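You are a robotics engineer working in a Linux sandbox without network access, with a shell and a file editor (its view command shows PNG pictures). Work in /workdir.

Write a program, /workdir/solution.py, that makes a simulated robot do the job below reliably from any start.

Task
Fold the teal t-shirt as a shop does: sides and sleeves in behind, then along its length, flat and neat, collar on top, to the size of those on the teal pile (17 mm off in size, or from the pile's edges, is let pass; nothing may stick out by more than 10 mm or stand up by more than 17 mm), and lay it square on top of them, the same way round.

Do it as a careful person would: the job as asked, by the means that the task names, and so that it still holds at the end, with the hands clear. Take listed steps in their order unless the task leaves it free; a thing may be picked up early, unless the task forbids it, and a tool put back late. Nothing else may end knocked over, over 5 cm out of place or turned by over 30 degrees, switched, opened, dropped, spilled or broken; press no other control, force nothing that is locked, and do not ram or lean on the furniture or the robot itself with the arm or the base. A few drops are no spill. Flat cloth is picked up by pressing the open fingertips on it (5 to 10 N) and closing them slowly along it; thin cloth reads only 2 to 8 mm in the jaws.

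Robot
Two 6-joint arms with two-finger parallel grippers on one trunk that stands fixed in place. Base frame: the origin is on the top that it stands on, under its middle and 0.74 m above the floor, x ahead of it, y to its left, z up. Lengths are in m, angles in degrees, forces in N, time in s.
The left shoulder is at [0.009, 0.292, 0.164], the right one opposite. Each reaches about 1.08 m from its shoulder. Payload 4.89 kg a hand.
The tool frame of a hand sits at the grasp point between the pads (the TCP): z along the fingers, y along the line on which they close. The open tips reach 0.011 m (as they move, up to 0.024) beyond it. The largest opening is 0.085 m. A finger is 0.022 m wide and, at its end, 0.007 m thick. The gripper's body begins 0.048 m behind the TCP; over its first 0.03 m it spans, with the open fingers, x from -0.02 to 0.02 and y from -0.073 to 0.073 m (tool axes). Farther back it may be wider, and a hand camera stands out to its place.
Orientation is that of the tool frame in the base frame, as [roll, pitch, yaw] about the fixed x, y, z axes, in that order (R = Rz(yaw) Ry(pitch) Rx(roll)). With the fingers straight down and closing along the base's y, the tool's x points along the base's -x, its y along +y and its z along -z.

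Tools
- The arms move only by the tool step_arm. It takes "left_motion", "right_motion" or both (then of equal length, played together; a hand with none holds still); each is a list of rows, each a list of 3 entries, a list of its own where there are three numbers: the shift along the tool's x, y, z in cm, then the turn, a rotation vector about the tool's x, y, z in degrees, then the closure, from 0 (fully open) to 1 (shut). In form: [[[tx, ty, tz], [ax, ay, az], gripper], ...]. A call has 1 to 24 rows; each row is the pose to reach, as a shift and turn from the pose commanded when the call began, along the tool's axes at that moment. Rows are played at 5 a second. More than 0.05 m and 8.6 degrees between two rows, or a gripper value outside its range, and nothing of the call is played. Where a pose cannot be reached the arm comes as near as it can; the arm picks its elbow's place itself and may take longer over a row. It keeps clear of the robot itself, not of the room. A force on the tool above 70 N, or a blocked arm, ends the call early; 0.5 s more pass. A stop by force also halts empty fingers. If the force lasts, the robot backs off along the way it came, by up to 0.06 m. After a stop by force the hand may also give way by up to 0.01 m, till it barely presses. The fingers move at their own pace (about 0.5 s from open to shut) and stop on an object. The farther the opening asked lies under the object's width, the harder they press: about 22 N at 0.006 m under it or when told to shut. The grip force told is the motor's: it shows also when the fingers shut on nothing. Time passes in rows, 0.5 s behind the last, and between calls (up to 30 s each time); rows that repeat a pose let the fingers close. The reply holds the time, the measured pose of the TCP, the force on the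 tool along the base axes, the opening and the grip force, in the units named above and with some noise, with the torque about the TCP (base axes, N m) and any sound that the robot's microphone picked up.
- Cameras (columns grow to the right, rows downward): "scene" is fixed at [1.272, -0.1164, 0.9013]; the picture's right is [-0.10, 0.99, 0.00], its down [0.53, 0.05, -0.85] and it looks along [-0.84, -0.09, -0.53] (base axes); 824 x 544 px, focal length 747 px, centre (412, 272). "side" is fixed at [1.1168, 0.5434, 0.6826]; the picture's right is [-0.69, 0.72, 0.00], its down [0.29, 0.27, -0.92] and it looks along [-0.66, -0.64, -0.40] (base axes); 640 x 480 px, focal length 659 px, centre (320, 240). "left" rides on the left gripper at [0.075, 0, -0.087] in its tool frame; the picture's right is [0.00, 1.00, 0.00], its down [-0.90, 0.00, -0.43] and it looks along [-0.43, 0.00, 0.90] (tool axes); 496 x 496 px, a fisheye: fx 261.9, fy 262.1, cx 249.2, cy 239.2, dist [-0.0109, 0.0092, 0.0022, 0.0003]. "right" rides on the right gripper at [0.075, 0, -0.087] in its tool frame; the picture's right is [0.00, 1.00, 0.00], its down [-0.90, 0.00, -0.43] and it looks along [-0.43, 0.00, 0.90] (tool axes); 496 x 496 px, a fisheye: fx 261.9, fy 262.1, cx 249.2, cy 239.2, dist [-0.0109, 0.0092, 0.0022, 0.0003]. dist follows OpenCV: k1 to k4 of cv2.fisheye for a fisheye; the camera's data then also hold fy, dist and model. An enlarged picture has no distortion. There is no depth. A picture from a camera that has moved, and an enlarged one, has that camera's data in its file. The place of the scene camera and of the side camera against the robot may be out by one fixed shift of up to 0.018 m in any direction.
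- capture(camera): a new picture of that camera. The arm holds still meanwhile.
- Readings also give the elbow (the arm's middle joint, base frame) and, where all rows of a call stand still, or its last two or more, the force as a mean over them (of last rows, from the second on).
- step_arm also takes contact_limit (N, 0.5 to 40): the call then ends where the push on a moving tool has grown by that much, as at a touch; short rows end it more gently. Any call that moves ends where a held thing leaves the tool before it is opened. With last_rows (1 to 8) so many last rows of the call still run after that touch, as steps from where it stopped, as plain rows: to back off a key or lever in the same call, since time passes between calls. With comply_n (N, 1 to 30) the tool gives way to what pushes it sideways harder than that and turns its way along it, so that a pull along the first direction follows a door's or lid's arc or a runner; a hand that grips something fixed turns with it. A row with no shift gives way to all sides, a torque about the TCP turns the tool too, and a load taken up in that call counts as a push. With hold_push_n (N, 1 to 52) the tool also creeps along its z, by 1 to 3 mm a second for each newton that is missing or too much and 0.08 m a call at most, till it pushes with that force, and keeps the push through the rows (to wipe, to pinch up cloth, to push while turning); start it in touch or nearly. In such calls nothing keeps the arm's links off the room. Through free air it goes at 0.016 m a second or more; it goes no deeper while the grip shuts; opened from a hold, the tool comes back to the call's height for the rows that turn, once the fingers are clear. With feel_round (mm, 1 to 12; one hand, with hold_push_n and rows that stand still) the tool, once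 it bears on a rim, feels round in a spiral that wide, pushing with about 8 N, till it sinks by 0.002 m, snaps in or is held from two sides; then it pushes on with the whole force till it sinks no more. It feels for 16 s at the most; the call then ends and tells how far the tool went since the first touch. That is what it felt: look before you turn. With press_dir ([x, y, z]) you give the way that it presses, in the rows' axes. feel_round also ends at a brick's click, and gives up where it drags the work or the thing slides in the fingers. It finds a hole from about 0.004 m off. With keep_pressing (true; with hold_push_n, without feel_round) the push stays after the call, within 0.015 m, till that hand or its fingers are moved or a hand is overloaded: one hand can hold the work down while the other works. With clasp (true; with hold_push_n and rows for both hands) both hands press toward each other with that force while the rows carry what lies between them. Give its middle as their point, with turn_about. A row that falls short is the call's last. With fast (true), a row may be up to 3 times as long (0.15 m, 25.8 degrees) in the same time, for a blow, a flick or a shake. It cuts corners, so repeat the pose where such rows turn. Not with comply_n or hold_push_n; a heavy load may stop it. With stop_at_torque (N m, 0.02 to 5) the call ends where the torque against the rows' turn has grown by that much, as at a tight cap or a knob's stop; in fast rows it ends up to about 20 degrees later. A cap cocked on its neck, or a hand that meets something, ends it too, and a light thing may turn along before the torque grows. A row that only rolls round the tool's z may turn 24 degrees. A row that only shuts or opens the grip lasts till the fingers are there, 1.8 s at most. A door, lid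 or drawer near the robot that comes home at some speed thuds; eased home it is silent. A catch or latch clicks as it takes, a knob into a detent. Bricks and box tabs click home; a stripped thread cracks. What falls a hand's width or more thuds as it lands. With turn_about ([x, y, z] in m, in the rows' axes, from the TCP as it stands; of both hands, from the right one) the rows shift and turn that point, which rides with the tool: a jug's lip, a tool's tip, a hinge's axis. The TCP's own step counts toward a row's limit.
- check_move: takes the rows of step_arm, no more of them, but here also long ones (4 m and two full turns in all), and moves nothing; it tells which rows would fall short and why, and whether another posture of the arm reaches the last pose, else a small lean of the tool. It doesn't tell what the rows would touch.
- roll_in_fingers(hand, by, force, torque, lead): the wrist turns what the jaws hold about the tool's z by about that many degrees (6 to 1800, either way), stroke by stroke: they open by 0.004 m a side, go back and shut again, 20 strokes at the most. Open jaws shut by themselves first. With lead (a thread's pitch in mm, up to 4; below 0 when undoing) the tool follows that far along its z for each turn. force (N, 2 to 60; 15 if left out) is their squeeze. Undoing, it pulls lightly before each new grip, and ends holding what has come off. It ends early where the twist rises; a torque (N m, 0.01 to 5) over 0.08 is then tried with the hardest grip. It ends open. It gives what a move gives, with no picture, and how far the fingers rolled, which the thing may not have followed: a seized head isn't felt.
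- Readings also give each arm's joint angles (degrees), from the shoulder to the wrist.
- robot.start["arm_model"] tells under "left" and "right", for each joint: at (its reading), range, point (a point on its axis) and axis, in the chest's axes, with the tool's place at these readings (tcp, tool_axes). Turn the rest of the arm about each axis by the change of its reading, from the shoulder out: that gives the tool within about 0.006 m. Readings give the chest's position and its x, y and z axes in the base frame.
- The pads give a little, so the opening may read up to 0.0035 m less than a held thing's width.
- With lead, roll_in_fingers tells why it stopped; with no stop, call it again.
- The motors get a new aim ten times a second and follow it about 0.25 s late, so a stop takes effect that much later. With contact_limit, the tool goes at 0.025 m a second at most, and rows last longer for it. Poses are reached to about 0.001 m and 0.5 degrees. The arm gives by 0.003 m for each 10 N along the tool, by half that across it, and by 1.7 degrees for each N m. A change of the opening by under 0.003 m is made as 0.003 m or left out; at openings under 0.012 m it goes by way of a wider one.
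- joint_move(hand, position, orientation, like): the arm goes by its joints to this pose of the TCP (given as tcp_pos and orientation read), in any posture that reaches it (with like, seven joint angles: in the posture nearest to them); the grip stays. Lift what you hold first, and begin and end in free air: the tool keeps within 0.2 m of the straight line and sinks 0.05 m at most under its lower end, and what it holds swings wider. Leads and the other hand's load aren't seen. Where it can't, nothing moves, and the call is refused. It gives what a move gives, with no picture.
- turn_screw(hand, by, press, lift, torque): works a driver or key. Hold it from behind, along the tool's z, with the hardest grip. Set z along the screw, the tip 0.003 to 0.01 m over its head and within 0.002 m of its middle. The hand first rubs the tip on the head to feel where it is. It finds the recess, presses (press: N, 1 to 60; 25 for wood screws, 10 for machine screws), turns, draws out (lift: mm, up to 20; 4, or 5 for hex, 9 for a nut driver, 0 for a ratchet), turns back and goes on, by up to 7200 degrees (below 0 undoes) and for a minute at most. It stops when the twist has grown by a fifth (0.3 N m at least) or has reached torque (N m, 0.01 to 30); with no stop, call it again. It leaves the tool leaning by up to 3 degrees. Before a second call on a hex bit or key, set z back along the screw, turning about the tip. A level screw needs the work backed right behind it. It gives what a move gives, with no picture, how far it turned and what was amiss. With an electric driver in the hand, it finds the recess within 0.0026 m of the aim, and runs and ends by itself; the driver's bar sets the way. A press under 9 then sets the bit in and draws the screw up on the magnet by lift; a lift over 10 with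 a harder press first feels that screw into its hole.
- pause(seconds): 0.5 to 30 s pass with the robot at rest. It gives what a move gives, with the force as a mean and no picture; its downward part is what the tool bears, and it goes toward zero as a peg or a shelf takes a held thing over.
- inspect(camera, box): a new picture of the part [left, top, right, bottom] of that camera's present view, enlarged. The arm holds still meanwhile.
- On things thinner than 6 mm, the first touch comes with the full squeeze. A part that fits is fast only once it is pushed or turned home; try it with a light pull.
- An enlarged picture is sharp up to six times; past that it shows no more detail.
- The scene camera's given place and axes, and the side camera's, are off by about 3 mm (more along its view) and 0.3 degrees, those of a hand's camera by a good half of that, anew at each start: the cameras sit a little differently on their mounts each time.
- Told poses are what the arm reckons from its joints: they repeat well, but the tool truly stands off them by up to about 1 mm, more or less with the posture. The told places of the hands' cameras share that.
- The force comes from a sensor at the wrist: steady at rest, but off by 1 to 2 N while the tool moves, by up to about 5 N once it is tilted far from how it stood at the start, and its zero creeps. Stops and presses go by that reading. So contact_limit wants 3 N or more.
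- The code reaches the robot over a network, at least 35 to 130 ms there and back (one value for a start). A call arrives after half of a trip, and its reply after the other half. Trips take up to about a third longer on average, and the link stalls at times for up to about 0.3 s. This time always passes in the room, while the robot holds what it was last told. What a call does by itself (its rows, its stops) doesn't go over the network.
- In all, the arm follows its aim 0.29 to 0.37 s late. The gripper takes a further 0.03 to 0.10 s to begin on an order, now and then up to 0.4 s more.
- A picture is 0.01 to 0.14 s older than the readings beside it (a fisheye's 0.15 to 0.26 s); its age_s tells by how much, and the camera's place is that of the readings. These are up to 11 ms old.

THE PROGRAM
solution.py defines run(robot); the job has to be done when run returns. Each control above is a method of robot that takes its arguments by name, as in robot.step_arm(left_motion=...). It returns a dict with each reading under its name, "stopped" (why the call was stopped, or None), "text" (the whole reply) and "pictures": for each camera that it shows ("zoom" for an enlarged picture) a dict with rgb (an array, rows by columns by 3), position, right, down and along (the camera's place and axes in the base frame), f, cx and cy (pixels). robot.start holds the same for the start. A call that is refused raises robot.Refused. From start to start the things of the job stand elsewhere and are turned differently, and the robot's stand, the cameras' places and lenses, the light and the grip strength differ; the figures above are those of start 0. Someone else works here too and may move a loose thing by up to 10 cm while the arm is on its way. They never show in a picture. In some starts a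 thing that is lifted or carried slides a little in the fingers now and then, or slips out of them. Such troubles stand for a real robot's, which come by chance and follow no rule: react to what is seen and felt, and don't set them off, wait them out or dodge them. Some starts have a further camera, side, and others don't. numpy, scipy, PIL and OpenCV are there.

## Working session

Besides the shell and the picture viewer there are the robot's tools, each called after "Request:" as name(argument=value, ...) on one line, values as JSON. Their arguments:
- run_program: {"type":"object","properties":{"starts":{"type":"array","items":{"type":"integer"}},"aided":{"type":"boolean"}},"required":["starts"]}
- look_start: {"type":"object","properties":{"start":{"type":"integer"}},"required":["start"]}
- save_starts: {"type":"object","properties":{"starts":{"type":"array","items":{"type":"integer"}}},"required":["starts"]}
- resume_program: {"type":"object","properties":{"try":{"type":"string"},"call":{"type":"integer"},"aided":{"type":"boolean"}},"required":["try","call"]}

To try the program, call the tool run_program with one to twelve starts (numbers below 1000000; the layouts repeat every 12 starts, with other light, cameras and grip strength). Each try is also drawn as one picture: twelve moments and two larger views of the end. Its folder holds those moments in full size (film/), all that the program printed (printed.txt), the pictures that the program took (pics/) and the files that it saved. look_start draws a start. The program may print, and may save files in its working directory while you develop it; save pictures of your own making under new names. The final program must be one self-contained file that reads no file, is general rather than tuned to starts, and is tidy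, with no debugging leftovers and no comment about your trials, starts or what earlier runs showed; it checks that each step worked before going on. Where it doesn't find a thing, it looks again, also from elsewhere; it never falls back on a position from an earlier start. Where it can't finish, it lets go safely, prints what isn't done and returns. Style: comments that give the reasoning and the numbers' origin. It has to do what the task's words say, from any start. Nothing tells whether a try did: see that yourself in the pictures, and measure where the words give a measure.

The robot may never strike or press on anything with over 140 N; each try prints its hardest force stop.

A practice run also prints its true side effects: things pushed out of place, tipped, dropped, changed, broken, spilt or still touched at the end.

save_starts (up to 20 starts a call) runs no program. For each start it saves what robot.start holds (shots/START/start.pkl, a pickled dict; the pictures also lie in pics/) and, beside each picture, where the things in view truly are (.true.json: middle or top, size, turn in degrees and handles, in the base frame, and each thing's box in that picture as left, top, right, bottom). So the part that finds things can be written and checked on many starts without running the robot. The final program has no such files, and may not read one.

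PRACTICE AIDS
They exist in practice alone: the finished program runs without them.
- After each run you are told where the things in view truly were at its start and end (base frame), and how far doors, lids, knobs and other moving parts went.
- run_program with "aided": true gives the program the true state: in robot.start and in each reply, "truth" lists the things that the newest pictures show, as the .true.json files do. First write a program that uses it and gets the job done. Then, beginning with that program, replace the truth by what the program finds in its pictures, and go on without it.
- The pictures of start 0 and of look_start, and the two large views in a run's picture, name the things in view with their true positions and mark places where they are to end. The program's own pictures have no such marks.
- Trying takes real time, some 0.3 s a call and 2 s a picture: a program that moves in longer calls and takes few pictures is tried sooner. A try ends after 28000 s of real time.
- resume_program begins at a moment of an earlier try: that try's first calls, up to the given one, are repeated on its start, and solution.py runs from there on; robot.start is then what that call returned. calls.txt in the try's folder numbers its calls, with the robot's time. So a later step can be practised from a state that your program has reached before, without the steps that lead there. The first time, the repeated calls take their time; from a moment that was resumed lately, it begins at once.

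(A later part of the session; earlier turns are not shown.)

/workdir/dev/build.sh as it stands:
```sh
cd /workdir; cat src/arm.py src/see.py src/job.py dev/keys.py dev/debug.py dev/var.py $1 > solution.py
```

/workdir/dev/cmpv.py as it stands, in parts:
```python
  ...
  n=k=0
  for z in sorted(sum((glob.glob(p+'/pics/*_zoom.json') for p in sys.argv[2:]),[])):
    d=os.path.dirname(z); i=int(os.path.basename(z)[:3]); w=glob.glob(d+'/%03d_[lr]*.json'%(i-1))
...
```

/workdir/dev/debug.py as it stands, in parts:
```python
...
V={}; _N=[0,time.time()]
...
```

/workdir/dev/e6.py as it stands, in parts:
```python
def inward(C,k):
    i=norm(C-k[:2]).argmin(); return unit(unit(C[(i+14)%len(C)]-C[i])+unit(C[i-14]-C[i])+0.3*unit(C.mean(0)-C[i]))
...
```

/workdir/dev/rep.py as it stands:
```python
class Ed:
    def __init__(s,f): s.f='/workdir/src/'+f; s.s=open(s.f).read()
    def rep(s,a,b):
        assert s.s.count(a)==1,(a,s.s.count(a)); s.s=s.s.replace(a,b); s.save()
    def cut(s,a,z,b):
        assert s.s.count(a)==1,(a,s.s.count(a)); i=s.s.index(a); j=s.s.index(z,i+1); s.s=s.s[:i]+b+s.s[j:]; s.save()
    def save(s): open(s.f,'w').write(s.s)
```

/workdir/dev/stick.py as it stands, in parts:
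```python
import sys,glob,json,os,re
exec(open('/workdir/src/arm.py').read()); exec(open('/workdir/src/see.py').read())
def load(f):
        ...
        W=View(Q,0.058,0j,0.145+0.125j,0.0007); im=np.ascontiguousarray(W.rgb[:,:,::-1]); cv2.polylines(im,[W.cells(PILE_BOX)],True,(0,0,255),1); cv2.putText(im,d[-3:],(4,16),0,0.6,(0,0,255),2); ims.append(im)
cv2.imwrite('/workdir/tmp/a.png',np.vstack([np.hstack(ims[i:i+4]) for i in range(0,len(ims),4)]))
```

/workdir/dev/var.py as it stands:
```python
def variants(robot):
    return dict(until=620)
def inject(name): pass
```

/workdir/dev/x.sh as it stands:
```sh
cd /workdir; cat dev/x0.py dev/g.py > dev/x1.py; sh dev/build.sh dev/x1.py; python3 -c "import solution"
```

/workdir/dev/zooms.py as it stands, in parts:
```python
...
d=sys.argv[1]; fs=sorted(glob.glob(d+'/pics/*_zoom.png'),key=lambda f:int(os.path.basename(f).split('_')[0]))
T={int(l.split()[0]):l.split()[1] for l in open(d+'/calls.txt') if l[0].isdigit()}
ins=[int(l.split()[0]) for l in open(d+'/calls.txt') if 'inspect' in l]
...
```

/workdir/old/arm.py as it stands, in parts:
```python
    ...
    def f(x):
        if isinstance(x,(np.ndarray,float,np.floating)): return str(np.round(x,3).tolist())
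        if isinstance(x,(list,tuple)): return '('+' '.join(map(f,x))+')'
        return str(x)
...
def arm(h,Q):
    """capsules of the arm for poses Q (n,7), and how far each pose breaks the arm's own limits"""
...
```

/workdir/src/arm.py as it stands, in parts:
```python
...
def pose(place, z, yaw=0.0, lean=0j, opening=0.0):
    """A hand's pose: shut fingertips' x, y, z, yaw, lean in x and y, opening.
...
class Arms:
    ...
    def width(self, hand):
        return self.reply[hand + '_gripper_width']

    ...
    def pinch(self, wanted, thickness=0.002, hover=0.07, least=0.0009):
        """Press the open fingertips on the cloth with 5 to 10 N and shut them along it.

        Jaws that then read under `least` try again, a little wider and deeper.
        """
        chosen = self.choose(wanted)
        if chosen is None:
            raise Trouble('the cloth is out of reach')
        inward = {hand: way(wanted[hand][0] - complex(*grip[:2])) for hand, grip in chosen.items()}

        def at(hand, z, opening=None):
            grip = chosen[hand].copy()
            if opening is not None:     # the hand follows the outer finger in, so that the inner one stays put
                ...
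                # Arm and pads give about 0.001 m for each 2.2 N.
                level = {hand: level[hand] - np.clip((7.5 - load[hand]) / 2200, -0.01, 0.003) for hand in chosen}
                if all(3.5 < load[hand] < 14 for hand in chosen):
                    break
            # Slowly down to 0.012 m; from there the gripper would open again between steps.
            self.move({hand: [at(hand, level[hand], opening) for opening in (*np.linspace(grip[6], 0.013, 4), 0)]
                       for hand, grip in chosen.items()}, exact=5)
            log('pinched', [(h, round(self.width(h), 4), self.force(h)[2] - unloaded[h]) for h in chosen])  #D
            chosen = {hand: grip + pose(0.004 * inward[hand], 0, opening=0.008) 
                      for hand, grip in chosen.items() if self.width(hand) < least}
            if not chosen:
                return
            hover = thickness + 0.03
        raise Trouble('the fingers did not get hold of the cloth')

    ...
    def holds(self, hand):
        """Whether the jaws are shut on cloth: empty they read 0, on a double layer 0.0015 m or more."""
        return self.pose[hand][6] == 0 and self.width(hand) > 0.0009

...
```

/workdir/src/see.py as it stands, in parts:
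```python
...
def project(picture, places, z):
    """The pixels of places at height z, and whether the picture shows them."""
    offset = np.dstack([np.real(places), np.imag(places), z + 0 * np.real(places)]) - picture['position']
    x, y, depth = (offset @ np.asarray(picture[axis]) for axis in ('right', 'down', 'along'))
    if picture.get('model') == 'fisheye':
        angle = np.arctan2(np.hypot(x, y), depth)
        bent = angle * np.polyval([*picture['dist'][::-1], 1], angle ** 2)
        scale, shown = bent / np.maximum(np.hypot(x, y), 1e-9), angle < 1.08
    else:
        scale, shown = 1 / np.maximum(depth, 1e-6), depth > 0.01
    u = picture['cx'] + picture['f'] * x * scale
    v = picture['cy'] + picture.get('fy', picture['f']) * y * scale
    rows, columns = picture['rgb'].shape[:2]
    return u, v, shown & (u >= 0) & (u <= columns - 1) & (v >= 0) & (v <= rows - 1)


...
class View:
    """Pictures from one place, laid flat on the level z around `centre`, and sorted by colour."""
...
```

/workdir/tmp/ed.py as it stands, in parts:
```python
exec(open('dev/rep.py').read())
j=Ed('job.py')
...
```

```bash
cd /workdir && grep -v "^EDGES" runs/049_start1012/log.txt | cut -c1-240; ls runs/049_start1012/pics
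```

```text
  step 13 t 313.3 real 931  err 0.001 (l (0.481 -0.000 0.404) [-0.6, -0.2, 0.4] 0.0397) (r (0.420 -0.500 0.324) [0.0, 0.0, -0.1] 0.0403) top (0.028)
TRUTH view 1 t 313.3 ((0.575 0.170 0.003) (0.578 -0.135 0.010) (0.397 -0.246 0.014) (0.394 0.241 0.009)) (0.317 -0.002 0.002) top 0.028 open 0.600 rect (0.469 0.213)
  step 14 t 317.6 real 937  err 0.002 (l (0.327 0.075 0.040) [0.0, 0.3, 0.8] 0.0275) (r (0.320 -0.081 0.040) [-0.4, 0.6, 0.0] 0.0283) top (0.028)
  step 1 t 318.6 real 940  err 0.003 (l (0.328 0.074 0.028) [-0.7, 0.5, 8.0] 0.0275) (r (0.321 -0.080 0.027) [-0.9, -0.3, 2.3] 0.0283) top (0.028)
  step 1 t 319.5 real 943  err 0.003 (l (0.328 0.074 0.028) [-0.8, 0.6, 7.7] 0.0275) (r (0.321 -0.080 0.026) [-1.2, -0.7, 7.0] 0.0283) top (0.028)
  step 5 t 321.3 real 951  err 0.003 (l (0.342 0.074 0.029) [-1.8, 0.0, 6.2] 0.0000) (r (0.334 -0.080 0.026) [-1.9, 0.1, 6.3] 0.0027) top (0.028)
pinched ((left 0.000 5.400) (right 0.003 6.300))
  step 3 t 322.7 real 956  err 0.001 (l (0.331 0.075 0.039) [-0.1, 0.2, 0.7] 0.0359) top (0.028)
  step 1 t 323.7 real 959  err 0.003 (l (0.332 0.074 0.028) [-1.1, 0.5, 7.4] 0.0359) top (0.027)
  step 5 t 325.5 real 966  err 0.003 (l (0.349 0.073 0.029) [-2.3, 0.2, 8.1] 0.0000) top (0.027)
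pinched ((left 0.000 7.400))
  step 3 t 326.9 real 970  err 0.001 (l (0.335 0.075 0.038) [-0.3, 0.2, 0.7] 0.0437) top (0.028)
  step 1 t 327.9 real 974  err 0.004 (l (0.337 0.075 0.027) [-0.3, 0.8, 8.2] 0.0443) top (0.028)
  step 5 t 329.7 real 981  err 0.003 (l (0.357 0.073 0.029) [-2.8, -0.4, 8.6] 0.0023) top (0.028)
pinched ((left 0.002 7.900))
  step 12 t 332.9 real 994  err 0.002 (l (0.114 0.081 0.035) [-0.2, 0.1, 0.2] 0.0023) (r (0.114 -0.080 0.033) [-0.2, 0.3, -0.2] 0.0023) top (0.027)
  step 4 t 334.7 real 1001  err 0.002 (l (0.087 0.081 0.096) [-0.4, 0.0, -0.6] 0.0204) (r (0.087 -0.081 0.093) [-0.4, -0.1, 0.1] 0.0204) top (0.020)
  step 20 t 339.5 real 1004  err 0.001 (l (0.376 0.001 0.405) [-1.0, -0.1, -0.4] 0.0403) (r (0.421 -0.501 0.324) [-0.2, -0.2, 0.1] 0.0403) top (0.020)
TRUTH view 2 t 339.5 ((0.501 0.192 0.004) (0.521 -0.115 0.008) (0.206 -0.235 0.011) (0.171 0.236 0.005)) (0.092 -0.003 0.002) top 0.020 open 0.960 rect (0.467 0.333)
196_left.json
196_left.png
197_zoom.json
197_zoom.png
213_left.json
213_left.png
214_zoom.json
214_zoom.png
```

```bash
cd /workdir && python3 - <<'E'
import json
exec(open('/workdir/src/arm.py').read()); exec(open('/workdir/src/see.py').read())
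def load(f):
    p=json.load(open(f)); p['rgb']=cv2.imread(f[:-4]+'png')[:,:,::-1].copy(); p['position']=np.array(p['position']); return p
import glob,os
ims=[]
def zoomat(d,call):
    fs=sorted(glob.glob(d+'/pics/*_zoom.json'),key=lambda f:int(os.path.basename(f).split('_')[0])); ins=[int(l.split()[0]) for l in open(d+'/calls.txt') if 'inspect' in l]
    return load(fs[ins.index(call)])
for d,c in(('runs/044_start1012',162),('runs/044_start1012',123),('runs/044_start1008',116),('runs/044_start1012',220)):
    p=zoomat(d,c); V=View([p],0.003,complex(*p['position'][:2])-0.05,0.08+0.2j,0.0005); im=np.ascontiguousarray(V.rgb[:,:,::-1]); im=cv2.convertScaleAbs(im,alpha=1.5); ims.append(im)
cv2.imwrite('tmp/a.png',np.vstack([np.hstack(ims[:2]),np.hstack(ims[2:])]))
E
grep -h "^pinched" runs/04[23]*/log.txt | grep -E " 0\.000 " | wc -l;  grep -h "^pinched" runs/04[23]*/log.txt | wc -l; grep -B1 -E "^pinched.* 0\.000 " runs/04[23]*/log.txt | cut -c1-200 | head -50
```

```text
25
546
runs/042_start202/log.txt-  step 5 t 57.8 real 258  err 0.003 (l (0.256 0.300 0.028) [0.0, 0.3, 5.7] 0.0000) (r (0.519 -0.076 0.026) [-0.5, -0.8, 7.0] 0.0029) top (0.023)
runs/042_start202/log.txt:pinched ((left 0.000 6.100) (right 0.003 6.500))
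--
runs/042_start206/log.txt-  step 5 t 58.9 real 262  err 0.004 (l (0.258 0.201 0.028) [0.0, 0.8, 1.9] 0.0000) (r (0.520 -0.180 0.027) [-1.2, -1.7, 9.0] 0.0032) top (0.027)
runs/042_start206/log.txt:pinched ((left 0.000 1.800) (right 0.003 8.400))
--
runs/042_start206/log.txt-  step 5 t 119.5 real 601  err 0.003 (l (0.341 0.102 0.028) [-1.8, 0.3, 7.0] 0.0000) (r (0.344 -0.050 0.027) [-2.0, 0.2, 6.4] 0.0024) top (0.036)
runs/042_start206/log.txt:pinched ((left 0.000 6.900) (right 0.002 5.800))
--
runs/042_start206/log.txt-  step 5 t 123.5 real 629  err 0.002 (l (0.349 0.102 0.027) [-1.3, 0.4, 5.5] 0.0003) top (0.036)
runs/042_start206/log.txt:pinched ((left 0.000 4.800))
--
runs/042_start206/log.txt-  step 5 t 921.1 real 3566  err 0.002 (l (0.365 0.203 0.027) [0.7, 2.0, 5.8] 0.0000) top (0.188)
runs/042_start206/log.txt:pinched ((left 0.000 5.800))
--
runs/042_start206/log.txt-  step 5 t 925.9 real 3586  err 0.002 (l (0.366 0.194 0.026) [0.5, 1.7, 5.8] 0.0000) top (0.188)
runs/042_start206/log.txt:pinched ((left 0.000 5.800))
--
runs/042_start206/log.txt-  step 5 t 930.9 real 3607  err 0.002 (l (0.366 0.187 0.026) [0.2, 2.4, 6.3] 0.0000) top (0.188)
runs/042_start206/log.txt:pinched ((left 0.000 6.700))
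--
runs/042_start209/log.txt-  step 5 t 183.9 real 931  err 0.003 (l (0.301 0.077 0.026) [-2.9, 0.9, 13.8] 0.0000) (r (0.290 -0.076 0.026) [-2.0, 0.0, 8.4] 0.0032) top (0.030)
runs/042_start209/log.txt:pinched ((left 0.000 14.3) (right 0.003 8.300))
--
runs/042_start209/log.txt-  step 5 t 672.4 real 2906  err 0.002 (l (0.328 0.073 0.026) [-0.5, -0.9, 6.3] 0.0000) (r (0.319 -0.078 0.026) [-1.5, -0.5, 6.6] 0.0029) top (0.033)
runs/042_start209/log.txt:pinched ((left 0.000 6.600) (right 0.003 6.600))
--
runs/042_start210/log.txt-  step 5 t 892.0 real 3657  err 0.003 (l (0.338 0.202 0.026) [-1.5, -0.3, 8.6] 0.0029) (r (0.337 0.050 0.028) [-2.5, 0.8, 6.5] 0.0000) top (0.027)
runs/042_start210/log.txt:pinched ((left 0.003 7.900) (right 0.000 5.700))
--
runs/042_start211/log.txt-  step 5 t 731.6 real 3197  err 0.003 (l (0.314 0.071 0.026) [-1.5, -0.4, 6.7] 0.0000) (r (0.313 -0.081 0.026) [-1.6, 0.1, 6.7] 0.0031) top (0.034)
runs/042_start211/log.txt:pinched ((left 0.000 6.100) (right 0.003 6.800))
--
runs/042_start212/log.txt-  step 5 t 635.9 real 2843  err 0.003 (l (0.335 0.139 0.028) [-2.4, 0.3, 6.3] 0.0020) (r (0.334 -0.013 0.026) [-2.3, -0.3, 8.5] 0.0000) top (0.031)
runs/042_start212/log.txt:pinched ((left 0.002 6.200) (right 0.000 7.400))
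--
runs/042_start213/log.txt-  step 5 t 92.5 real 438  err 0.003 (l (0.341 -0.091 0.029) [-2.0, -0.6, 6.8] 0.0000) (r (0.333 -0.244 0.027) [-2.1, 0.8, 7.0] 0.0040) top (0.034)
runs/042_start213/log.txt:pinched ((left 0.000 6.400) (right 0.004 6.300))
--
runs/042_start213/log.txt-  step 5 t 328.6 real 1265  err 0.002 (r (0.297 -0.270 0.030) [-2.5, 0.0, 8.2] 0.0000) top (0.078)
runs/042_start213/log.txt:pinched ((right 0.000 8.000))
--
runs/042_start213/log.txt-  step 5 t 332.7 real 1293  err 0.001 (r (0.304 -0.266 0.029) [-1.8, -0.9, 6.3] 0.0000) top (0.079)
runs/042_start213/log.txt:pinched ((right 0.000 6.400))
--
runs/042_start213/log.txt-  step 5 t 336.8 real 1317  err 0.002 (r (0.311 -0.261 0.028) [-1.5, -0.3, 5.9] 0.0000) top (0.079)
runs/042_start213/log.txt:pinched ((right 0.000 6.000))
--
runs/043_start205/log.txt-  step 5 t 480.6 real 1978  err 0.002 (l (0.257 0.237 0.029) [-0.7, 1.1, 4.7] 0.0000) (r (0.527 -0.115 0.026) [0.6, -1.6, 4.9] 0.0025) top (0.036)
runs/043_start205/log.txt:pinched ((left 0.000 4.100) (right 0.003 5.500))
```

View /workdir/tmp/a.png

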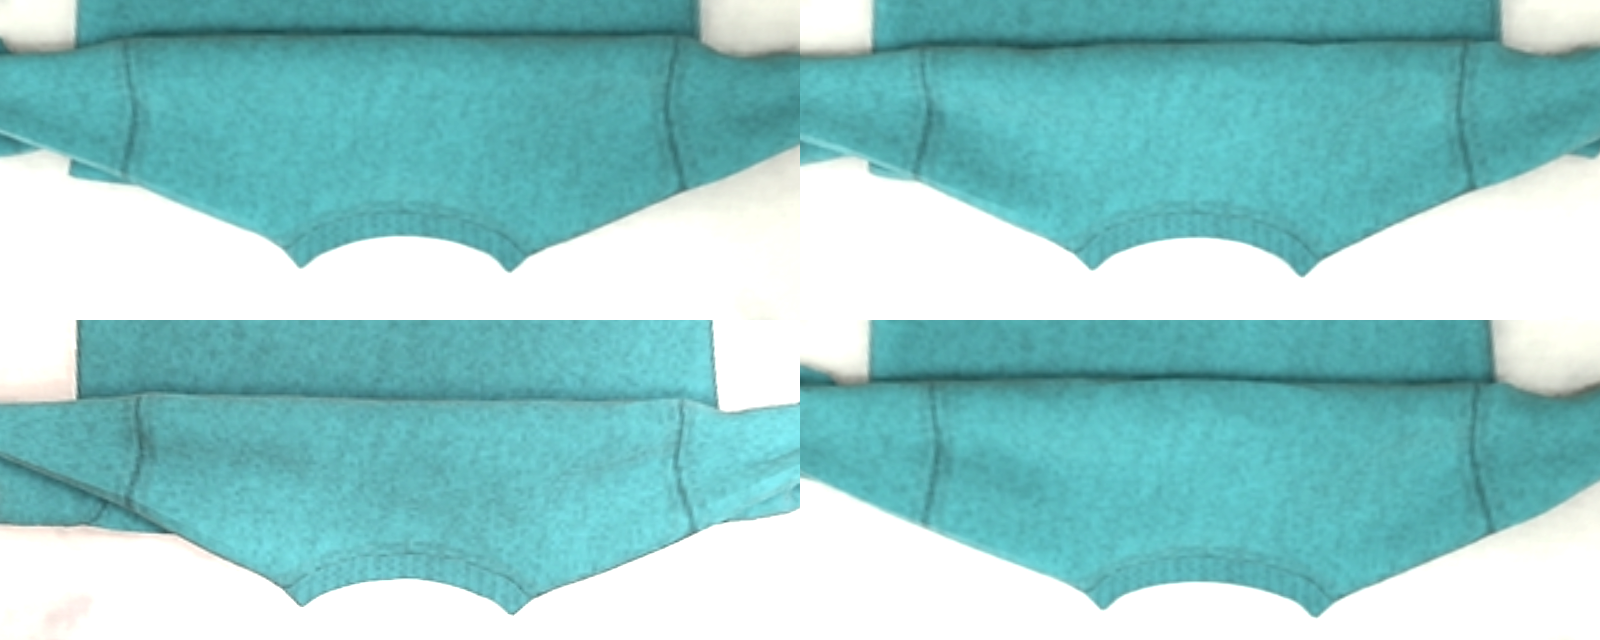

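```bash
cd /workdir && python3 - <<'E'
exec(open('dev/rep.py').read())
a=Ed('arm.py')
i=a.s.index("            chosen = {hand: grip + pose(0.004"); print(repr(a.s[i:i+200]))
a.cut("            chosen = {hand: grip + pose(0.004","            if not chosen:","""            chosen = {hand: grip + pose(0.004 * inward[hand], 0, lean=3 * inward[hand], opening=0.008)
                      for hand, grip in chosen.items() if self.width(hand) < least}
""")
a.rep("""        Jaws that then read under `least` try again, a little wider and deeper.
""","""        Jaws that then read under `least` try again, wider and deeper and with the outer finger
        0.002 m lower: where the inner one rests on more layers, that one passes over the edge.
""")
E
sh dev/x.sh
```

```text
'            chosen = {hand: grip + pose(0.004 * inward[hand], 0, opening=0.008) \n                      for hand, grip in chosen.items() if self.width(hand) < least}\n            if not chosen:\n        '
```

Request:
resume_program(try="044_start1012", call=159, aided=true)

```text
start 1012: the program ran to its end; ended at 336 s after 15 calls; force stops 0; side effects: none; picture: runs/050_start1012/film.png
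truly, at the start (base frame, m): teal t-shirt middle [0.284, 0.384, 0.032], its own corners (two of the hem, then the upper outer ends) [[0.202, 0.357, 0.002], [0.276, 0.386, 0.002], [0.346, 0.292, 0.001], [0.218, 0.449, 0.001]], the middle of its top edge [0.377, 0.368, 0.002], 20% lying open; folded teal t-shirt middle [0.252, 0.621, 0.031], turned -94.0 degrees; folded teal t-shirt middle [0.262, 0.62, 0.01], turned -96.0 degrees
truly, at the end (base frame, m): teal t-shirt middle [0.29, 0.012, 0.003], its own corners (two of the hem, then the upper outer ends) [[0.502, 0.191, 0.004], [0.522, -0.116, 0.008], [0.206, -0.236, 0.011], [0.176, 0.238, 0.004]], the middle of its top edge [0.093, -0.003, 0.002], 96% lying open
```

```bash
cd /workdir && grep -v "^EDGES" runs/050_start1012/log.txt | cut -c1-200; grep -h -A4 -E "^pinched.* 0\.000 " runs/04[23]*/log.txt | grep -E "^pinched|^--|TROUBLE" | cut -c1-70 | tr '\n' ' ' | sed 's/--/\n/g'
```

```text
  step 13 t 313.3 real 8  err 0.001 (l (0.481 -0.000 0.404) [-0.6, -0.2, 0.4] 0.0397) (r (0.420 -0.500 0.324) [0.0, 0.0, -0.1] 0.0403) top (0.028)
TRUTH view 1 t 313.3 ((0.575 0.170 0.003) (0.578 -0.135 0.010) (0.397 -0.246 0.014) (0.394 0.241 0.009)) (0.317 -0.002 0.002) top 0.028 open 0.600 rect (0.469 0.213)
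  step 14 t 317.5 real 14  err 0.002 (l (0.327 0.075 0.040) [-0.3, 0.4, 0.9] 0.0275) (r (0.320 -0.081 0.040) [-0.3, 0.5, -0.1] 0.0283) top (0.028)
  step 1 t 318.5 real 17  err 0.003 (l (0.328 0.075 0.028) [-0.7, 0.3, 7.1] 0.0275) (r (0.321 -0.080 0.027) [-0.5, -0.2, 2.4] 0.0283) top (0.028)
  step 1 t 319.5 real 21  err 0.003 (l (0.328 0.075 0.028) [-0.6, -0.2, 8.6] 0.0279) (r (0.321 -0.080 0.026) [-0.8, -0.9, 7.1] 0.0288) top (0.028)
  step 5 t 321.3 real 27  err 0.003 (l (0.342 0.074 0.029) [-2.0, -0.9, 6.6] 0.0000) (r (0.334 -0.080 0.026) [-2.2, 0.4, 6.8] 0.0027) top (0.028)
pinched ((left 0.000 5.700) (right 0.003 6.900))
  step 3 t 322.7 real 32  err 0.001 (l (0.330 0.075 0.039) [-0.4, 0.0, 0.7] 0.0359) top (0.028)
  step 1 t 323.7 real 36  err 0.003 (l (0.330 0.075 0.027) [-1.2, 0.7, 5.8] 0.0359) top (0.027)
  step 5 t 325.4 real 44  err 0.004 (l (0.348 0.074 0.029) [-2.8, -0.3, 8.7] 0.0027) top (0.026)
pinched ((left 0.003 8.000))
  step 12 t 328.6 real 58  err 0.002 (l (0.114 0.081 0.034) [-0.3, -0.2, 0.6] 0.0027) (r (0.114 -0.080 0.033) [0.1, 0.6, 0.1] 0.0023) top (0.025)
  step 4 t 330.5 real 63  err 0.002 (l (0.085 0.082 0.094) [0.0, -0.1, 0.2] 0.0208) (r (0.087 -0.080 0.093) [-0.1, 0.0, -0.4] 0.0204) top (0.020)
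  step 20 t 335.3 real 66  err 0.001 (l (0.375 0.000 0.404) [-0.6, 0.1, 0.4] 0.0399) (r (0.420 -0.500 0.324) [-0.3, 0.4, -0.2] 0.0403) top (0.020)
TRUTH view 2 t 335.3 ((0.502 0.191 0.004) (0.522 -0.116 0.008) (0.206 -0.236 0.011) (0.176 0.238 0.004)) (0.093 -0.003 0.002) top 0.020 open 0.960 rect (0.470 0.333)
pinched ((left 0.000 6.100) (right 0.003 6.500)) 
 pinched ((left 0.000 1.800) (right 0.003 8.400)) 
 pinched ((left 0.000 6.900) (right 0.002 5.800)) pinched ((left 0.000 4.800)) 
 pinched ((left 0.000 5.800)) pinched ((left 0.000 5.800)) pinched ((left 0.000 6.700)) TROUBLE the fingers did not get hold of the cloth 930.9 
 pinched ((left 0.000 14.3) (right 0.003 8.300)) 
 pinched ((left 0.000 6.600) (right 0.003 6.600)) pinched ((left 0.003 5.500)) 
 pinched ((left 0.003 7.900) (right 0.000 5.700)) pinched ((right 0.001 5.900)) 
 pinched ((left 0.000 6.100) (right 0.003 6.800)) 
 pinched ((left 0.002 6.200) (right 0.000 7.400)) 
 pinched ((left 0.000 6.400) (right 0.004 6.300)) pinched ((left 0.001 7.300)) 
 pinched ((right 0.000 8.000)) pinched ((right 0.000 6.400)) pinched ((right 0.000 6.000)) TROUBLE the fingers did not get hold of the cloth 336.8 
 pinched ((left 0.000 4.100) (right 0.003 5.500)) 
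 pinched ((left 0.000 5.100) (right 0.003 7.900)) pinched ((left 0.003 6.700)) 
 pinched ((right 0.000 5.200)) pinched ((right 0.000 5.300)) 
 pinched ((left 0.000 4.400) (right 0.003 5.800)) 
 pinched ((left 0.003 9.200) (right 0.000 8.900)) 
 pinched ((left 0.000 6.500) (right 0.005 5.600)) pinched ((left 0.002 5.100)) 
 pinched ((left 0.004 8.400) (right 0.000 6.400)) 
 pinched ((left 0.002 5.700) (right 0.000 6.100)) 
```

```bash
cd /workdir && python3 - <<'E'
exec(open('dev/rep.py').read())
a=Ed('arm.py')
a.rep("""            chosen = {hand: grip + pose(0.004 * inward[hand], 0, lean=3 * inward[hand], opening=0.008)
""","""            chosen = {hand: grip + pose(0.004 * inward[hand], 0, 0, 3 * inward[hand] * (not self.holds(hand)), 0.008)
""")
a.rep("""        Jaws that then read under `least` try again, wider and deeper and with the outer finger
        0.002 m lower: where the inner one rests on more layers, that one passes over the edge.
""","""        Jaws that then read under `least` try again, wider and deeper. Empty ones also lean by 3 degrees
        (0.002 m): where the inner finger rests on many layers, the outer one passes over the edge.
""")
E
sed -i 's/until=620/until=1500/' dev/var.py; sh dev/build.sh; python3 dev/dry.py 0 7 | grep -E "==|TROUBLE|Trace|not"
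```

```text
The pile is not back in its place: the fingers found nothing to press on.
== 0 sim 602 cpu 10.6
TROUBLE the fingers found nothing to press on 235.6
TROUBLE the fingers found nothing to press on 254.8
TROUBLE the fingers found nothing to press on 274.0
TROUBLE the fingers found nothing to press on 293.2
TROUBLE the fingers found nothing to press on 312.4
TROUBLE the fingers found nothing to press on 331.6
TROUBLE the fingers found nothing to press on 350.8
TROUBLE the fingers found nothing to press on 370.0
TROUBLE the fingers found nothing to press on 389.2
TROUBLE the fingers found nothing to press on 408.4
TROUBLE the fingers found nothing to press on 427.6
TROUBLE the fingers found nothing to press on 446.8
TROUBLE the fingers found nothing to press on 466.0
TROUBLE the fingers found nothing to press on 485.2
TROUBLE the fingers found nothing to press on 504.4
TROUBLE the fingers found nothing to press on 523.6
TROUBLE the fingers found nothing to press on 542.8
TROUBLE the fingers found nothing to press on 562.0
TROUBLE the fingers found nothing to press on 581.2
TROUBLE the fingers found nothing to press on 600.4
The pile is not back in its place: the fingers found nothing to press on.
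== 7 sim 560 cpu 9.5
TROUBLE the fingers found nothing to press on 228.2
TROUBLE the fingers found nothing to press on 245.6
TROUBLE the fingers found nothing to press on 263.0
TROUBLE the fingers found nothing to press on 280.4
TROUBLE the fingers found nothing to press on 297.8
TROUBLE the fingers found nothing to press on 315.2
TROUBLE the fingers found nothing to press on 332.6
TROUBLE the fingers found nothing to press on 350.0
TROUBLE the fingers found nothing to press on 367.4
TROUBLE the fingers found nothing to press on 384.8
TROUBLE the fingers found nothing to press on 402.2
TROUBLE the fingers found nothing to press on 419.6
TROUBLE the fingers found nothing to press on 437.0
TROUBLE the fingers found nothing to press on 454.4
TROUBLE the fingers found nothing to press on 471.8
TROUBLE the fingers found nothing to press on 489.2
TROUBLE the fingers found nothing to press on 506.6
TROUBLE the fingers found nothing to press on 524.0
TROUBLE the fingers found nothing to press on 541.4
TROUBLE the fingers found nothing to press on 558.8
```

Request:
run_program(starts=[228,229,230,231,232,233,234,235,236,237,238,239], aided=true)

```text
start 228: the program ran to its end; ended at 312 s after 173 calls; force stops 0; side effects: none; picture: runs/051_start228/film.png
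truly, at the start (base frame, m): teal t-shirt middle [0.191, -0.082, 0.032], its own corners (two of the hem, then the upper outer ends) [[0.268, -0.042, 0.002], [0.2, -0.083, 0.002], [0.115, -0.002, 0.001], [0.268, -0.136, 0.001]], the middle of its top edge [0.097, -0.083, 0.002], 21% lying open; folded teal t-shirt middle [0.38, -0.281, 0.031], turned 90.0 degrees; folded teal t-shirt middle [0.37, -0.284, 0.01], turned 87.0 degrees
truly, at the end (base frame, m): teal t-shirt middle [0.396, -0.271, 0.053], its own corners (two of the hem, then the upper outer ends) [[0.31, -0.298, 0.052], [0.322, -0.235, 0.056], [0.337, -0.244, 0.049], [0.389, -0.256, 0.053]], the middle of its top edge [0.27, -0.279, 0.043], 29% lying open; folded teal t-shirt middle [0.381, -0.276, 0.031], turned 90.0 degrees; folded teal t-shirt middle [0.371, -0.279, 0.01], turned 87.0 degrees

start 229: the program ran to its end; ended at 361 s after 210 calls; force stops 0; side effects: none; picture: runs/051_start229/film.png
truly, at the start (base frame, m): teal t-shirt middle [0.229, -0.058, 0.032], its own corners (two of the hem, then the upper outer ends) [[0.301, -0.009, 0.002], [0.238, -0.058, 0.002], [0.144, 0.012, 0.001], [0.312, -0.102, 0.001]], the middle of its top edge [0.136, -0.07, 0.002], 20% lying open; folded teal t-shirt middle [0.381, -0.301, 0.031], turned 95.0 degrees; folded teal t-shirt middle [0.369, -0.308, 0.01], turned 92.0 degrees
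truly, at the end (base frame, m): teal t-shirt middle [0.391, -0.295, 0.053], its own corners (two of the hem, then the upper outer ends) [[0.309, -0.335, 0.049], [0.309, -0.274, 0.046], [0.364, -0.298, 0.052], [0.36, -0.244, 0.062]], the middle of its top edge [0.276, -0.302, 0.043], 29% lying open; folded teal t-shirt middle [0.38, -0.3, 0.031], turned 90.0 degrees; folded teal t-shirt middle [0.371, -0.302, 0.01], turned 87.0 degrees

start 230: the program ran to its end; ended at 1015 s after 575 calls; force stops 0; side effects: none; picture: runs/051_start230/film.png
truly, at the start (base frame, m): teal t-shirt middle [0.245, -0.008, 0.032], its own corners (two of the hem, then the upper outer ends) [[0.332, -0.01, 0.002], [0.253, -0.013, 0.002], [0.217, 0.098, 0.001], [0.287, -0.092, 0.001]], the middle of its top edge [0.163, 0.037, 0.002], 21% lying open; folded teal t-shirt middle [0.304, -0.369, 0.031], turned 90.0 degrees; folded teal t-shirt middle [0.294, -0.372, 0.01], turned 88.0 degrees
truly, at the end (base frame, m): teal t-shirt middle [0.323, -0.367, 0.054], its own corners (two of the hem, then the upper outer ends) [[0.241, -0.393, 0.052], [0.238, -0.345, 0.052], [0.297, -0.395, 0.05], [0.305, -0.381, 0.052]], the middle of its top edge [0.211, -0.363, 0.043], 27% lying open; folded teal t-shirt middle [0.307, -0.371, 0.031], turned 87.0 degrees; folded teal t-shirt middle [0.297, -0.37, 0.01], turned 84.0 degrees

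start 231: the program ran to its end; ended at 1957 s after 1121 calls; force stops 0; side effects: none; picture: runs/051_start231/film.png
truly, at the start (base frame, m): teal t-shirt middle [0.238, -0.172, 0.032], its own corners (two of the hem, then the upper outer ends) [[0.325, -0.182, 0.002], [0.245, -0.178, 0.002], [0.221, -0.063, 0.001], [0.272, -0.259, 0.001]], the middle of its top edge [0.16, -0.119, 0.002], 21% lying open; folded teal t-shirt middle [0.363, -0.465, 0.031], turned 88.0 degrees; folded teal t-shirt middle [0.353, -0.466, 0.01], turned 85.0 degrees
truly, at the end (base frame, m): teal t-shirt middle [0.397, 0.213, 0.036], its own corners (two of the hem, then the upper outer ends) [[0.358, 0.22, 0.001], [0.303, 0.258, 0.008], [0.315, 0.19, 0.032], [0.392, 0.189, 0.057]], the middle of its top edge [0.403, 0.176, 0.04], 17% lying open; folded teal t-shirt middle [0.364, -0.465, 0.031], turned 88.0 degrees; folded teal t-shirt middle [0.353, -0.466, 0.01], turned 85.0 degrees
The shirt is not folded and laid on the pile: a part of the shirt sticks out.

start 232: the program ran to its end; ended at 361 s after 209 calls; force stops 0; side effects: none; picture: runs/051_start232/film.png
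truly, at the start (base frame, m): teal t-shirt middle [0.284, 0.384, 0.032], its own corners (two of the hem, then the upper outer ends) [[0.202, 0.357, 0.002], [0.276, 0.386, 0.002], [0.346, 0.292, 0.001], [0.218, 0.449, 0.001]], the middle of its top edge [0.377, 0.368, 0.002], 20% lying open; folded teal t-shirt middle [0.252, 0.621, 0.031], turned -94.0 degrees; folded teal t-shirt middle [0.262, 0.62, 0.01], turned -96.0 degrees
truly, at the end (base frame, m): teal t-shirt middle [0.243, 0.621, 0.054], its own corners (two of the hem, then the upper outer ends) [[0.322, 0.648, 0.056], [0.305, 0.583, 0.05], [0.291, 0.612, 0.05], [0.254, 0.599, 0.062]], the middle of its top edge [0.36, 0.607, 0.043], 28% lying open; folded teal t-shirt middle [0.253, 0.62, 0.031], turned -98.0 degrees; folded teal t-shirt middle [0.263, 0.617, 0.01], turned -101.0 degrees

start 233: the program ran to its end; ended at 515 s after 288 calls; force stops 0; side effects: none; picture: runs/051_start233/film.png
truly, at the start (base frame, m): teal t-shirt middle [0.15, -0.22, 0.032], its own corners (two of the hem, then the upper outer ends) [[0.235, -0.235, 0.002], [0.156, -0.226, 0.002], [0.139, -0.11, 0.001], [0.178, -0.309, 0.001]], the middle of its top edge [0.075, -0.163, 0.002], 21% lying open; folded teal t-shirt middle [0.315, -0.534, 0.031], turned 83.0 degrees; folded teal t-shirt middle [0.305, -0.53, 0.01], turned 80.0 degrees
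truly, at the end (base frame, m): teal t-shirt middle [0.328, -0.536, 0.053], its own corners (two of the hem, then the upper outer ends) [[0.253, -0.544, 0.049], [0.26, -0.486, 0.05], [0.317, -0.534, 0.05], [0.318, -0.517, 0.057]], the middle of its top edge [0.209, -0.515, 0.043], 29% lying open; folded teal t-shirt middle [0.32, -0.537, 0.031], turned 77.0 degrees; folded teal t-shirt middle [0.31, -0.535, 0.01], turned 75.0 degrees

start 234: the program ran to its end; ended at 365 s after 199 calls; force stops 0; side effects: none; picture: runs/051_start234/film.png
truly, at the start (base frame, m): teal t-shirt middle [0.19, -0.072, 0.032], its own corners (two of the hem, then the upper outer ends) [[0.272, -0.044, 0.002], [0.198, -0.075, 0.001], [0.126, 0.018, 0.001], [0.257, -0.136, 0.001]], the middle of its top edge [0.097, -0.059, 0.002], 20% lying open; folded teal t-shirt middle [0.277, -0.248, 0.031], turned 119.0 degrees; folded teal t-shirt middle [0.271, -0.252, 0.01], turned 116.0 degrees
truly, at the end (base frame, m): teal t-shirt middle [0.296, -0.244, 0.053], its own corners (two of the hem, then the upper outer ends) [[0.227, -0.284, 0.048], [0.212, -0.259, 0.05], [0.304, -0.272, 0.05], [0.251, -0.207, 0.055]], the middle of its top edge [0.187, -0.305, 0.045], 28% lying open; folded teal t-shirt middle [0.279, -0.249, 0.031], turned 117.0 degrees; folded teal t-shirt middle [0.273, -0.253, 0.01], turned 115.0 degrees

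start 235: the program ran to its end; ended at 988 s after 559 calls; force stops 0; side effects: none; picture: runs/051_start235/film.png
truly, at the start (base frame, m): teal t-shirt middle [0.311, 0.31, 0.032], its own corners (two of the hem, then the upper outer ends) [[0.224, 0.303, 0.002], [0.303, 0.314, 0.002], [0.349, 0.206, 0.001], [0.261, 0.389, 0.001]], the middle of its top edge [0.397, 0.273, 0.002], 20% lying open; folded teal t-shirt middle [0.264, 0.654, 0.031], turned -84.0 degrees; folded teal t-shirt middle [0.276, 0.663, 0.01], turned -87.0 degrees
truly, at the end (base frame, m): teal t-shirt middle [0.257, 0.651, 0.053], its own corners (two of the hem, then the upper outer ends) [[0.325, 0.686, 0.05], [0.339, 0.627, 0.052], [0.302, 0.667, 0.052], [0.269, 0.603, 0.059]], the middle of its top edge [0.377, 0.65, 0.043], 27% lying open

start 236: the program ran to its end; ended at 377 s after 211 calls; force stops 0; side effects: none; picture: runs/051_start236/film.png
truly, at the start (base frame, m): teal t-shirt middle [0.225, -0.084, 0.032], its own corners (two of the hem, then the upper outer ends) [[0.309, -0.065, 0.002], [0.233, -0.087, 0.002], [0.172, 0.014, 0.001], [0.285, -0.155, 0.001]], the middle of its top edge [0.134, -0.059, 0.002], 21% lying open; folded teal t-shirt middle [0.377, -0.329, 0.031], turned 82.0 degrees; folded teal t-shirt middle [0.367, -0.325, 0.01], turned 80.0 degrees
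truly, at the end (base frame, m): teal t-shirt middle [0.395, -0.33, 0.053], its own corners (two of the hem, then the upper outer ends) [[0.304, -0.344, 0.051], [0.327, -0.301, 0.05], [0.357, -0.281, 0.051], [0.395, -0.334, 0.049]], the middle of its top edge [0.275, -0.315, 0.043], 29% lying open; folded teal t-shirt middle [0.377, -0.334, 0.031], turned 79.0 degrees; folded teal t-shirt middle [0.367, -0.331, 0.01], turned 77.0 degrees

start 237: the program ran to its end; ended at 270 s after 150 calls; force stops 0; side effects: none; picture: runs/051_start237/film.png
truly, at the start (base frame, m): teal t-shirt middle [0.232, 0.043, 0.032], its own corners (two of the hem, then the upper outer ends) [[0.149, 0.018, 0.002], [0.223, 0.047, 0.002], [0.292, -0.049, 0.001], [0.166, 0.109, 0.001]], the middle of its top edge [0.324, 0.027, 0.002], 21% lying open; folded teal t-shirt middle [0.214, 0.226, 0.031], turned -74.0 degrees; folded teal t-shirt middle [0.223, 0.238, 0.01], turned -77.0 degrees
truly, at the end (base frame, m): teal t-shirt middle [0.207, 0.221, 0.053], its own corners (two of the hem, then the upper outer ends) [[0.279, 0.277, 0.052], [0.281, 0.225, 0.051], [0.231, 0.219, 0.047], [0.232, 0.191, 0.055]], the middle of its top edge [0.326, 0.253, 0.043], 30% lying open; folded teal t-shirt middle [0.22, 0.232, 0.031], turned -75.0 degrees; folded teal t-shirt middle [0.23, 0.245, 0.01], turned -77.0 degrees

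start 238: the program ran to its end; ended at 389 s after 207 calls; force stops 0; side effects: none; picture: runs/051_start238/film.png
truly, at the start (base frame, m): teal t-shirt middle [0.296, -0.044, 0.032], its own corners (two of the hem, then the upper outer ends) [[0.382, -0.032, 0.002], [0.304, -0.047, 0.002], [0.251, 0.057, 0.001], [0.35, -0.119, 0.001]], the middle of its top edge [0.207, -0.012, 0.002], 21% lying open; folded teal t-shirt middle [0.284, -0.27, 0.031], turned 107.0 degrees
truly, at the end (base frame, m): teal t-shirt middle [0.302, -0.261, 0.053], its own corners (two of the hem, then the upper outer ends) [[0.232, -0.307, 0.054], [0.215, -0.254, 0.051], [0.273, -0.307, 0.052], [0.319, -0.253, 0.052]], the middle of its top edge [0.183, -0.29, 0.043], 29% lying open; folded teal t-shirt middle [0.291, -0.265, 0.031], turned 105.0 degrees; folded teal t-shirt middle [0.281, -0.277, 0.01], turned 102.0 degrees

start 239: the program ran to its end; ended at 460 s after 257 calls; force stops 0; side effects: none; picture: runs/051_start239/film.png
truly, at the start (base frame, m): teal t-shirt middle [0.242, -0.009, 0.032], its own corners (two of the hem, then the upper outer ends) [[0.327, -0.03, 0.002], [0.248, -0.016, 0.002], [0.238, 0.101, 0.001], [0.265, -0.1, 0.001]], the middle of its top edge [0.171, 0.052, 0.002], 20% lying open; folded teal t-shirt middle [0.379, -0.338, 0.031], turned 80.0 degrees; folded teal t-shirt middle [0.37, -0.336, 0.01], turned 77.0 degrees
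truly, at the end (base frame, m): teal t-shirt middle [0.403, -0.34, 0.054], its own corners (two of the hem, then the upper outer ends) [[0.316, -0.345, 0.055], [0.325, -0.308, 0.049], [0.368, -0.364, 0.052], [0.404, -0.301, 0.056]], the middle of its top edge [0.286, -0.319, 0.043], 28% lying open; folded teal t-shirt middle [0.388, -0.336, 0.031], turned 76.0 degrees; folded teal t-shirt middle [0.378, -0.336, 0.01], turned 73.0 degrees
```

```bash
cd /workdir; for d in runs/051*; do echo == $d; grep -E "^(packet|HEIGHT|FINAL|TROUBLE|END|Trace)" $d/log.txt | sed -E 's/^(FINAL top [0-9.]+).*pile moved/\1 moved/' | cut -c1-130; done; grep -h STRAIN runs/051*/log.txt | cut -c1-14 | sort | uniq -c | tail -5
```

```text
== runs/051_start228
HEIGHT 0.077 (0.075)
FINAL top 0.075 moved 0.003-0.002j
packet 0.010-0.000j 2.805 over ((0.009 -0.006) (0.001 0.005)) larger (0.009 -0.001) bulge 0.005
FINAL top 0.074 moved -0.001-0.006j
packet 0.010-0.000j 2.805 over ((0.007 -0.005) (0.001 0.007)) larger (0.008 0.002) bulge 0.007
END None 311.1
== runs/051_start229
HEIGHT 0.072 (0.074)
FINAL top 0.074 moved 0.003-0.000j
packet 0.015-0.005j 0.697 over ((0.001 -0.003) (-0.002 -0.002)) larger (-0.002 -0.005) bulge 0.004
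FINAL top 0.075 moved 0.002-0.001j
packet 0.015-0.005j 0.697 over ((0.001 -0.003) (-0.003 -0.002)) larger (-0.003 -0.005) bulge 0.003
END None 360.9
== runs/051_start230
HEIGHT 0.075 (0.077)
FINAL top 0.077 moved 0.002-0.001j
packet 0.015-0.002j -2.806 over ((0.006 -0.006) (-0.003 0.012)) larger (0.003 0.007) bulge 0.005
TROUBLE a part of the shirt sticks out 379.9
TROUBLE no sleeve came to lie flat 619.7
HEIGHT 0.078 (0.078)
HEIGHT 0.078 (0.078)
FINAL top 0.078 moved 0.001-0.001j
packet 0.007-0.013j -0.346 over ((-0.007 -0.008) (0.003 0.009)) larger (-0.004 0.001) bulge 0.009
FINAL top 0.075 moved -0.003-0.000j
packet 0.007-0.013j -0.346 over ((-0.008 -0.009) (0.002 0.009)) larger (-0.006 0.000) bulge 0.008
END None 1014.6
== runs/051_start231
HEIGHT 0.075 (0.075)
FINAL top 0.075 moved 0.003-0.002j
packet 0.024-0.001j -3.277 over ((0.015 0.003) (-0.004 0.005)) larger (0.011 0.008) bulge 0.008
TROUBLE a part of the shirt sticks out 354.7
TROUBLE stopped in row 4 (left hand): the held thing left the tool; the commanded pose is now the measured one 886.6
TROUBLE no sleeve came to lie flat 991.1
TROUBLE stopped in row 4 (left hand): the held thing left the tool; the commanded pose is now the measured one 1231.0
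TROUBLE no sleeve came to lie flat 1391.7
HEIGHT 0.078 (0.077)
HEIGHT 0.077 (0.076)
FINAL top 0.076 moved 0.004-0.002j
packet 0.028+0.003j -2.787 over ((0.018 0.008) (-0.004 -0.006)) larger (0.014 0.002) bulge 0.009
TROUBLE a part of the shirt sticks out 1894.8
END a part of the shirt sticks out 1957.0
== runs/051_start232
HEIGHT 0.073 (0.076)
FINAL top 0.076 moved 0.004-0.003j
packet 0.016+0.001j 3.463 over ((0.007 -0.002) (-0.002 0.001)) larger (0.006 -0.001) bulge 0.007
FINAL top 0.077 moved 0.004-0.003j
packet 0.016+0.001j 3.463 over ((0.008 -0.002) (-0.002 0.002)) larger (0.006 -0.000) bulge 0.008
END None 360.6
== runs/051_start233
TROUBLE no sleeve came to lie flat 78.1
HEIGHT 0.072 (0.074)
FINAL top 0.074 moved -0.001-0.003j
packet 0.025+0.001j -2.788 over ((0.008 -0.002) (-0.006 0.004)) larger (0.002 0.002) bulge 0.007
FINAL top 0.075 moved -0.005-0.002j
packet 0.025+0.001j -2.788 over ((0.008 -0.003) (-0.006 0.005)) larger (0.001 0.002) bulge 0.006
END None 514.4
== runs/051_start234
TROUBLE no sleeve came to lie flat 78.2
HEIGHT 0.072 (0.074)
FINAL top 0.074 moved 0.002-0.003j
packet 0.005+0.006j -2.036 over ((-0.003 0.006) (0.000 -0.005)) larger (-0.002 0.001) bulge 0.006
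FINAL top 0.074 moved 0.000-0.000j
packet 0.005+0.006j -2.036 over ((-0.003 0.005) (-0.002 -0.007)) larger (-0.005 -0.002) bulge 0.004
END None 363.9
== runs/051_start235
TROUBLE the fingers did not get hold of the cloth 407.5
TROUBLE no sleeve came to lie flat 546.0
HEIGHT 0.072 (0.075)
FINAL top 0.075 moved 0.003-0.003j
packet 0.013+0.004j 0.366 over ((0.005 -0.005) (0.002 -0.001)) larger (0.007 -0.006) bulge 0.007
FINAL top 0.078 moved 0.004-0.002j
packet 0.013+0.004j 0.366 over ((0.004 -0.005) (0.004 -0.001)) larger (0.008 -0.006) bulge 0.008
END None 987.5
== runs/051_start236
TROUBLE stopped in row 4 (left hand): the held thing left the tool; the commanded pose is now the measured one 69.6
HEIGHT 0.074 (0.074)
FINAL top 0.074 moved 0.002+0.001j
packet 0.001-0.012j 2.289 over ((-0.007 0.001) (0.007 0.006)) larger (-0.001 0.007) bulge 0.005
FINAL top 0.074 moved -0.002+0.004j
packet 0.001-0.012j 2.289 over ((-0.010 0.002) (0.007 0.005)) larger (-0.002 0.007) bulge 0.004
END None 376.5
== runs/051_start237
HEIGHT 0.072 (0.075)
FINAL top 0.075 moved 0.002+0.001j
packet 0.014+0.001j 1.088 over ((0.003 -0.003) (-0.001 0.010)) larger (0.002 0.007) bulge 0.003
FINAL top 0.075 moved 0.007+0.002j
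packet 0.014+0.001j 1.088 over ((0.004 -0.002) (-0.001 0.007)) larger (0.003 0.005) bulge 0.003
END None 269.6
== runs/051_start238
HEIGHT 0.074 (0.073)
FINAL top 0.073 moved -0.001-0.006j
packet 0.016-0.013j 2.044 over ((0.002 0.005) (-0.004 0.003)) larger (-0.002 0.008) bulge 0.005
FINAL top 0.075 moved -0.004-0.006j
packet 0.016-0.013j 2.044 over ((0.003 0.004) (-0.003 0.005)) larger (-0.000 0.008) bulge 0.005
END None 388.6
== runs/051_start239
HEIGHT 0.073 (0.074)
FINAL top 0.074 moved -0.001-0.005j
packet 0.006-0.001j 2.163 over ((-0.006 0.000) (0.003 -0.004)) larger (-0.002 -0.003) bulge 0.005
FINAL top 0.075 moved -0.004-0.007j
packet 0.006-0.001j 2.163 over ((-0.007 -0.002) (0.004 -0.002)) larger (-0.003 -0.004) bulge 0.005
END None 459.3
      1 STRAIN 0.005 (
      1 STRAIN 0.006 (
      1 STRAIN 0.007 (
      1 STRAIN 0.010 (
      1 STRAIN 0.011 (
```

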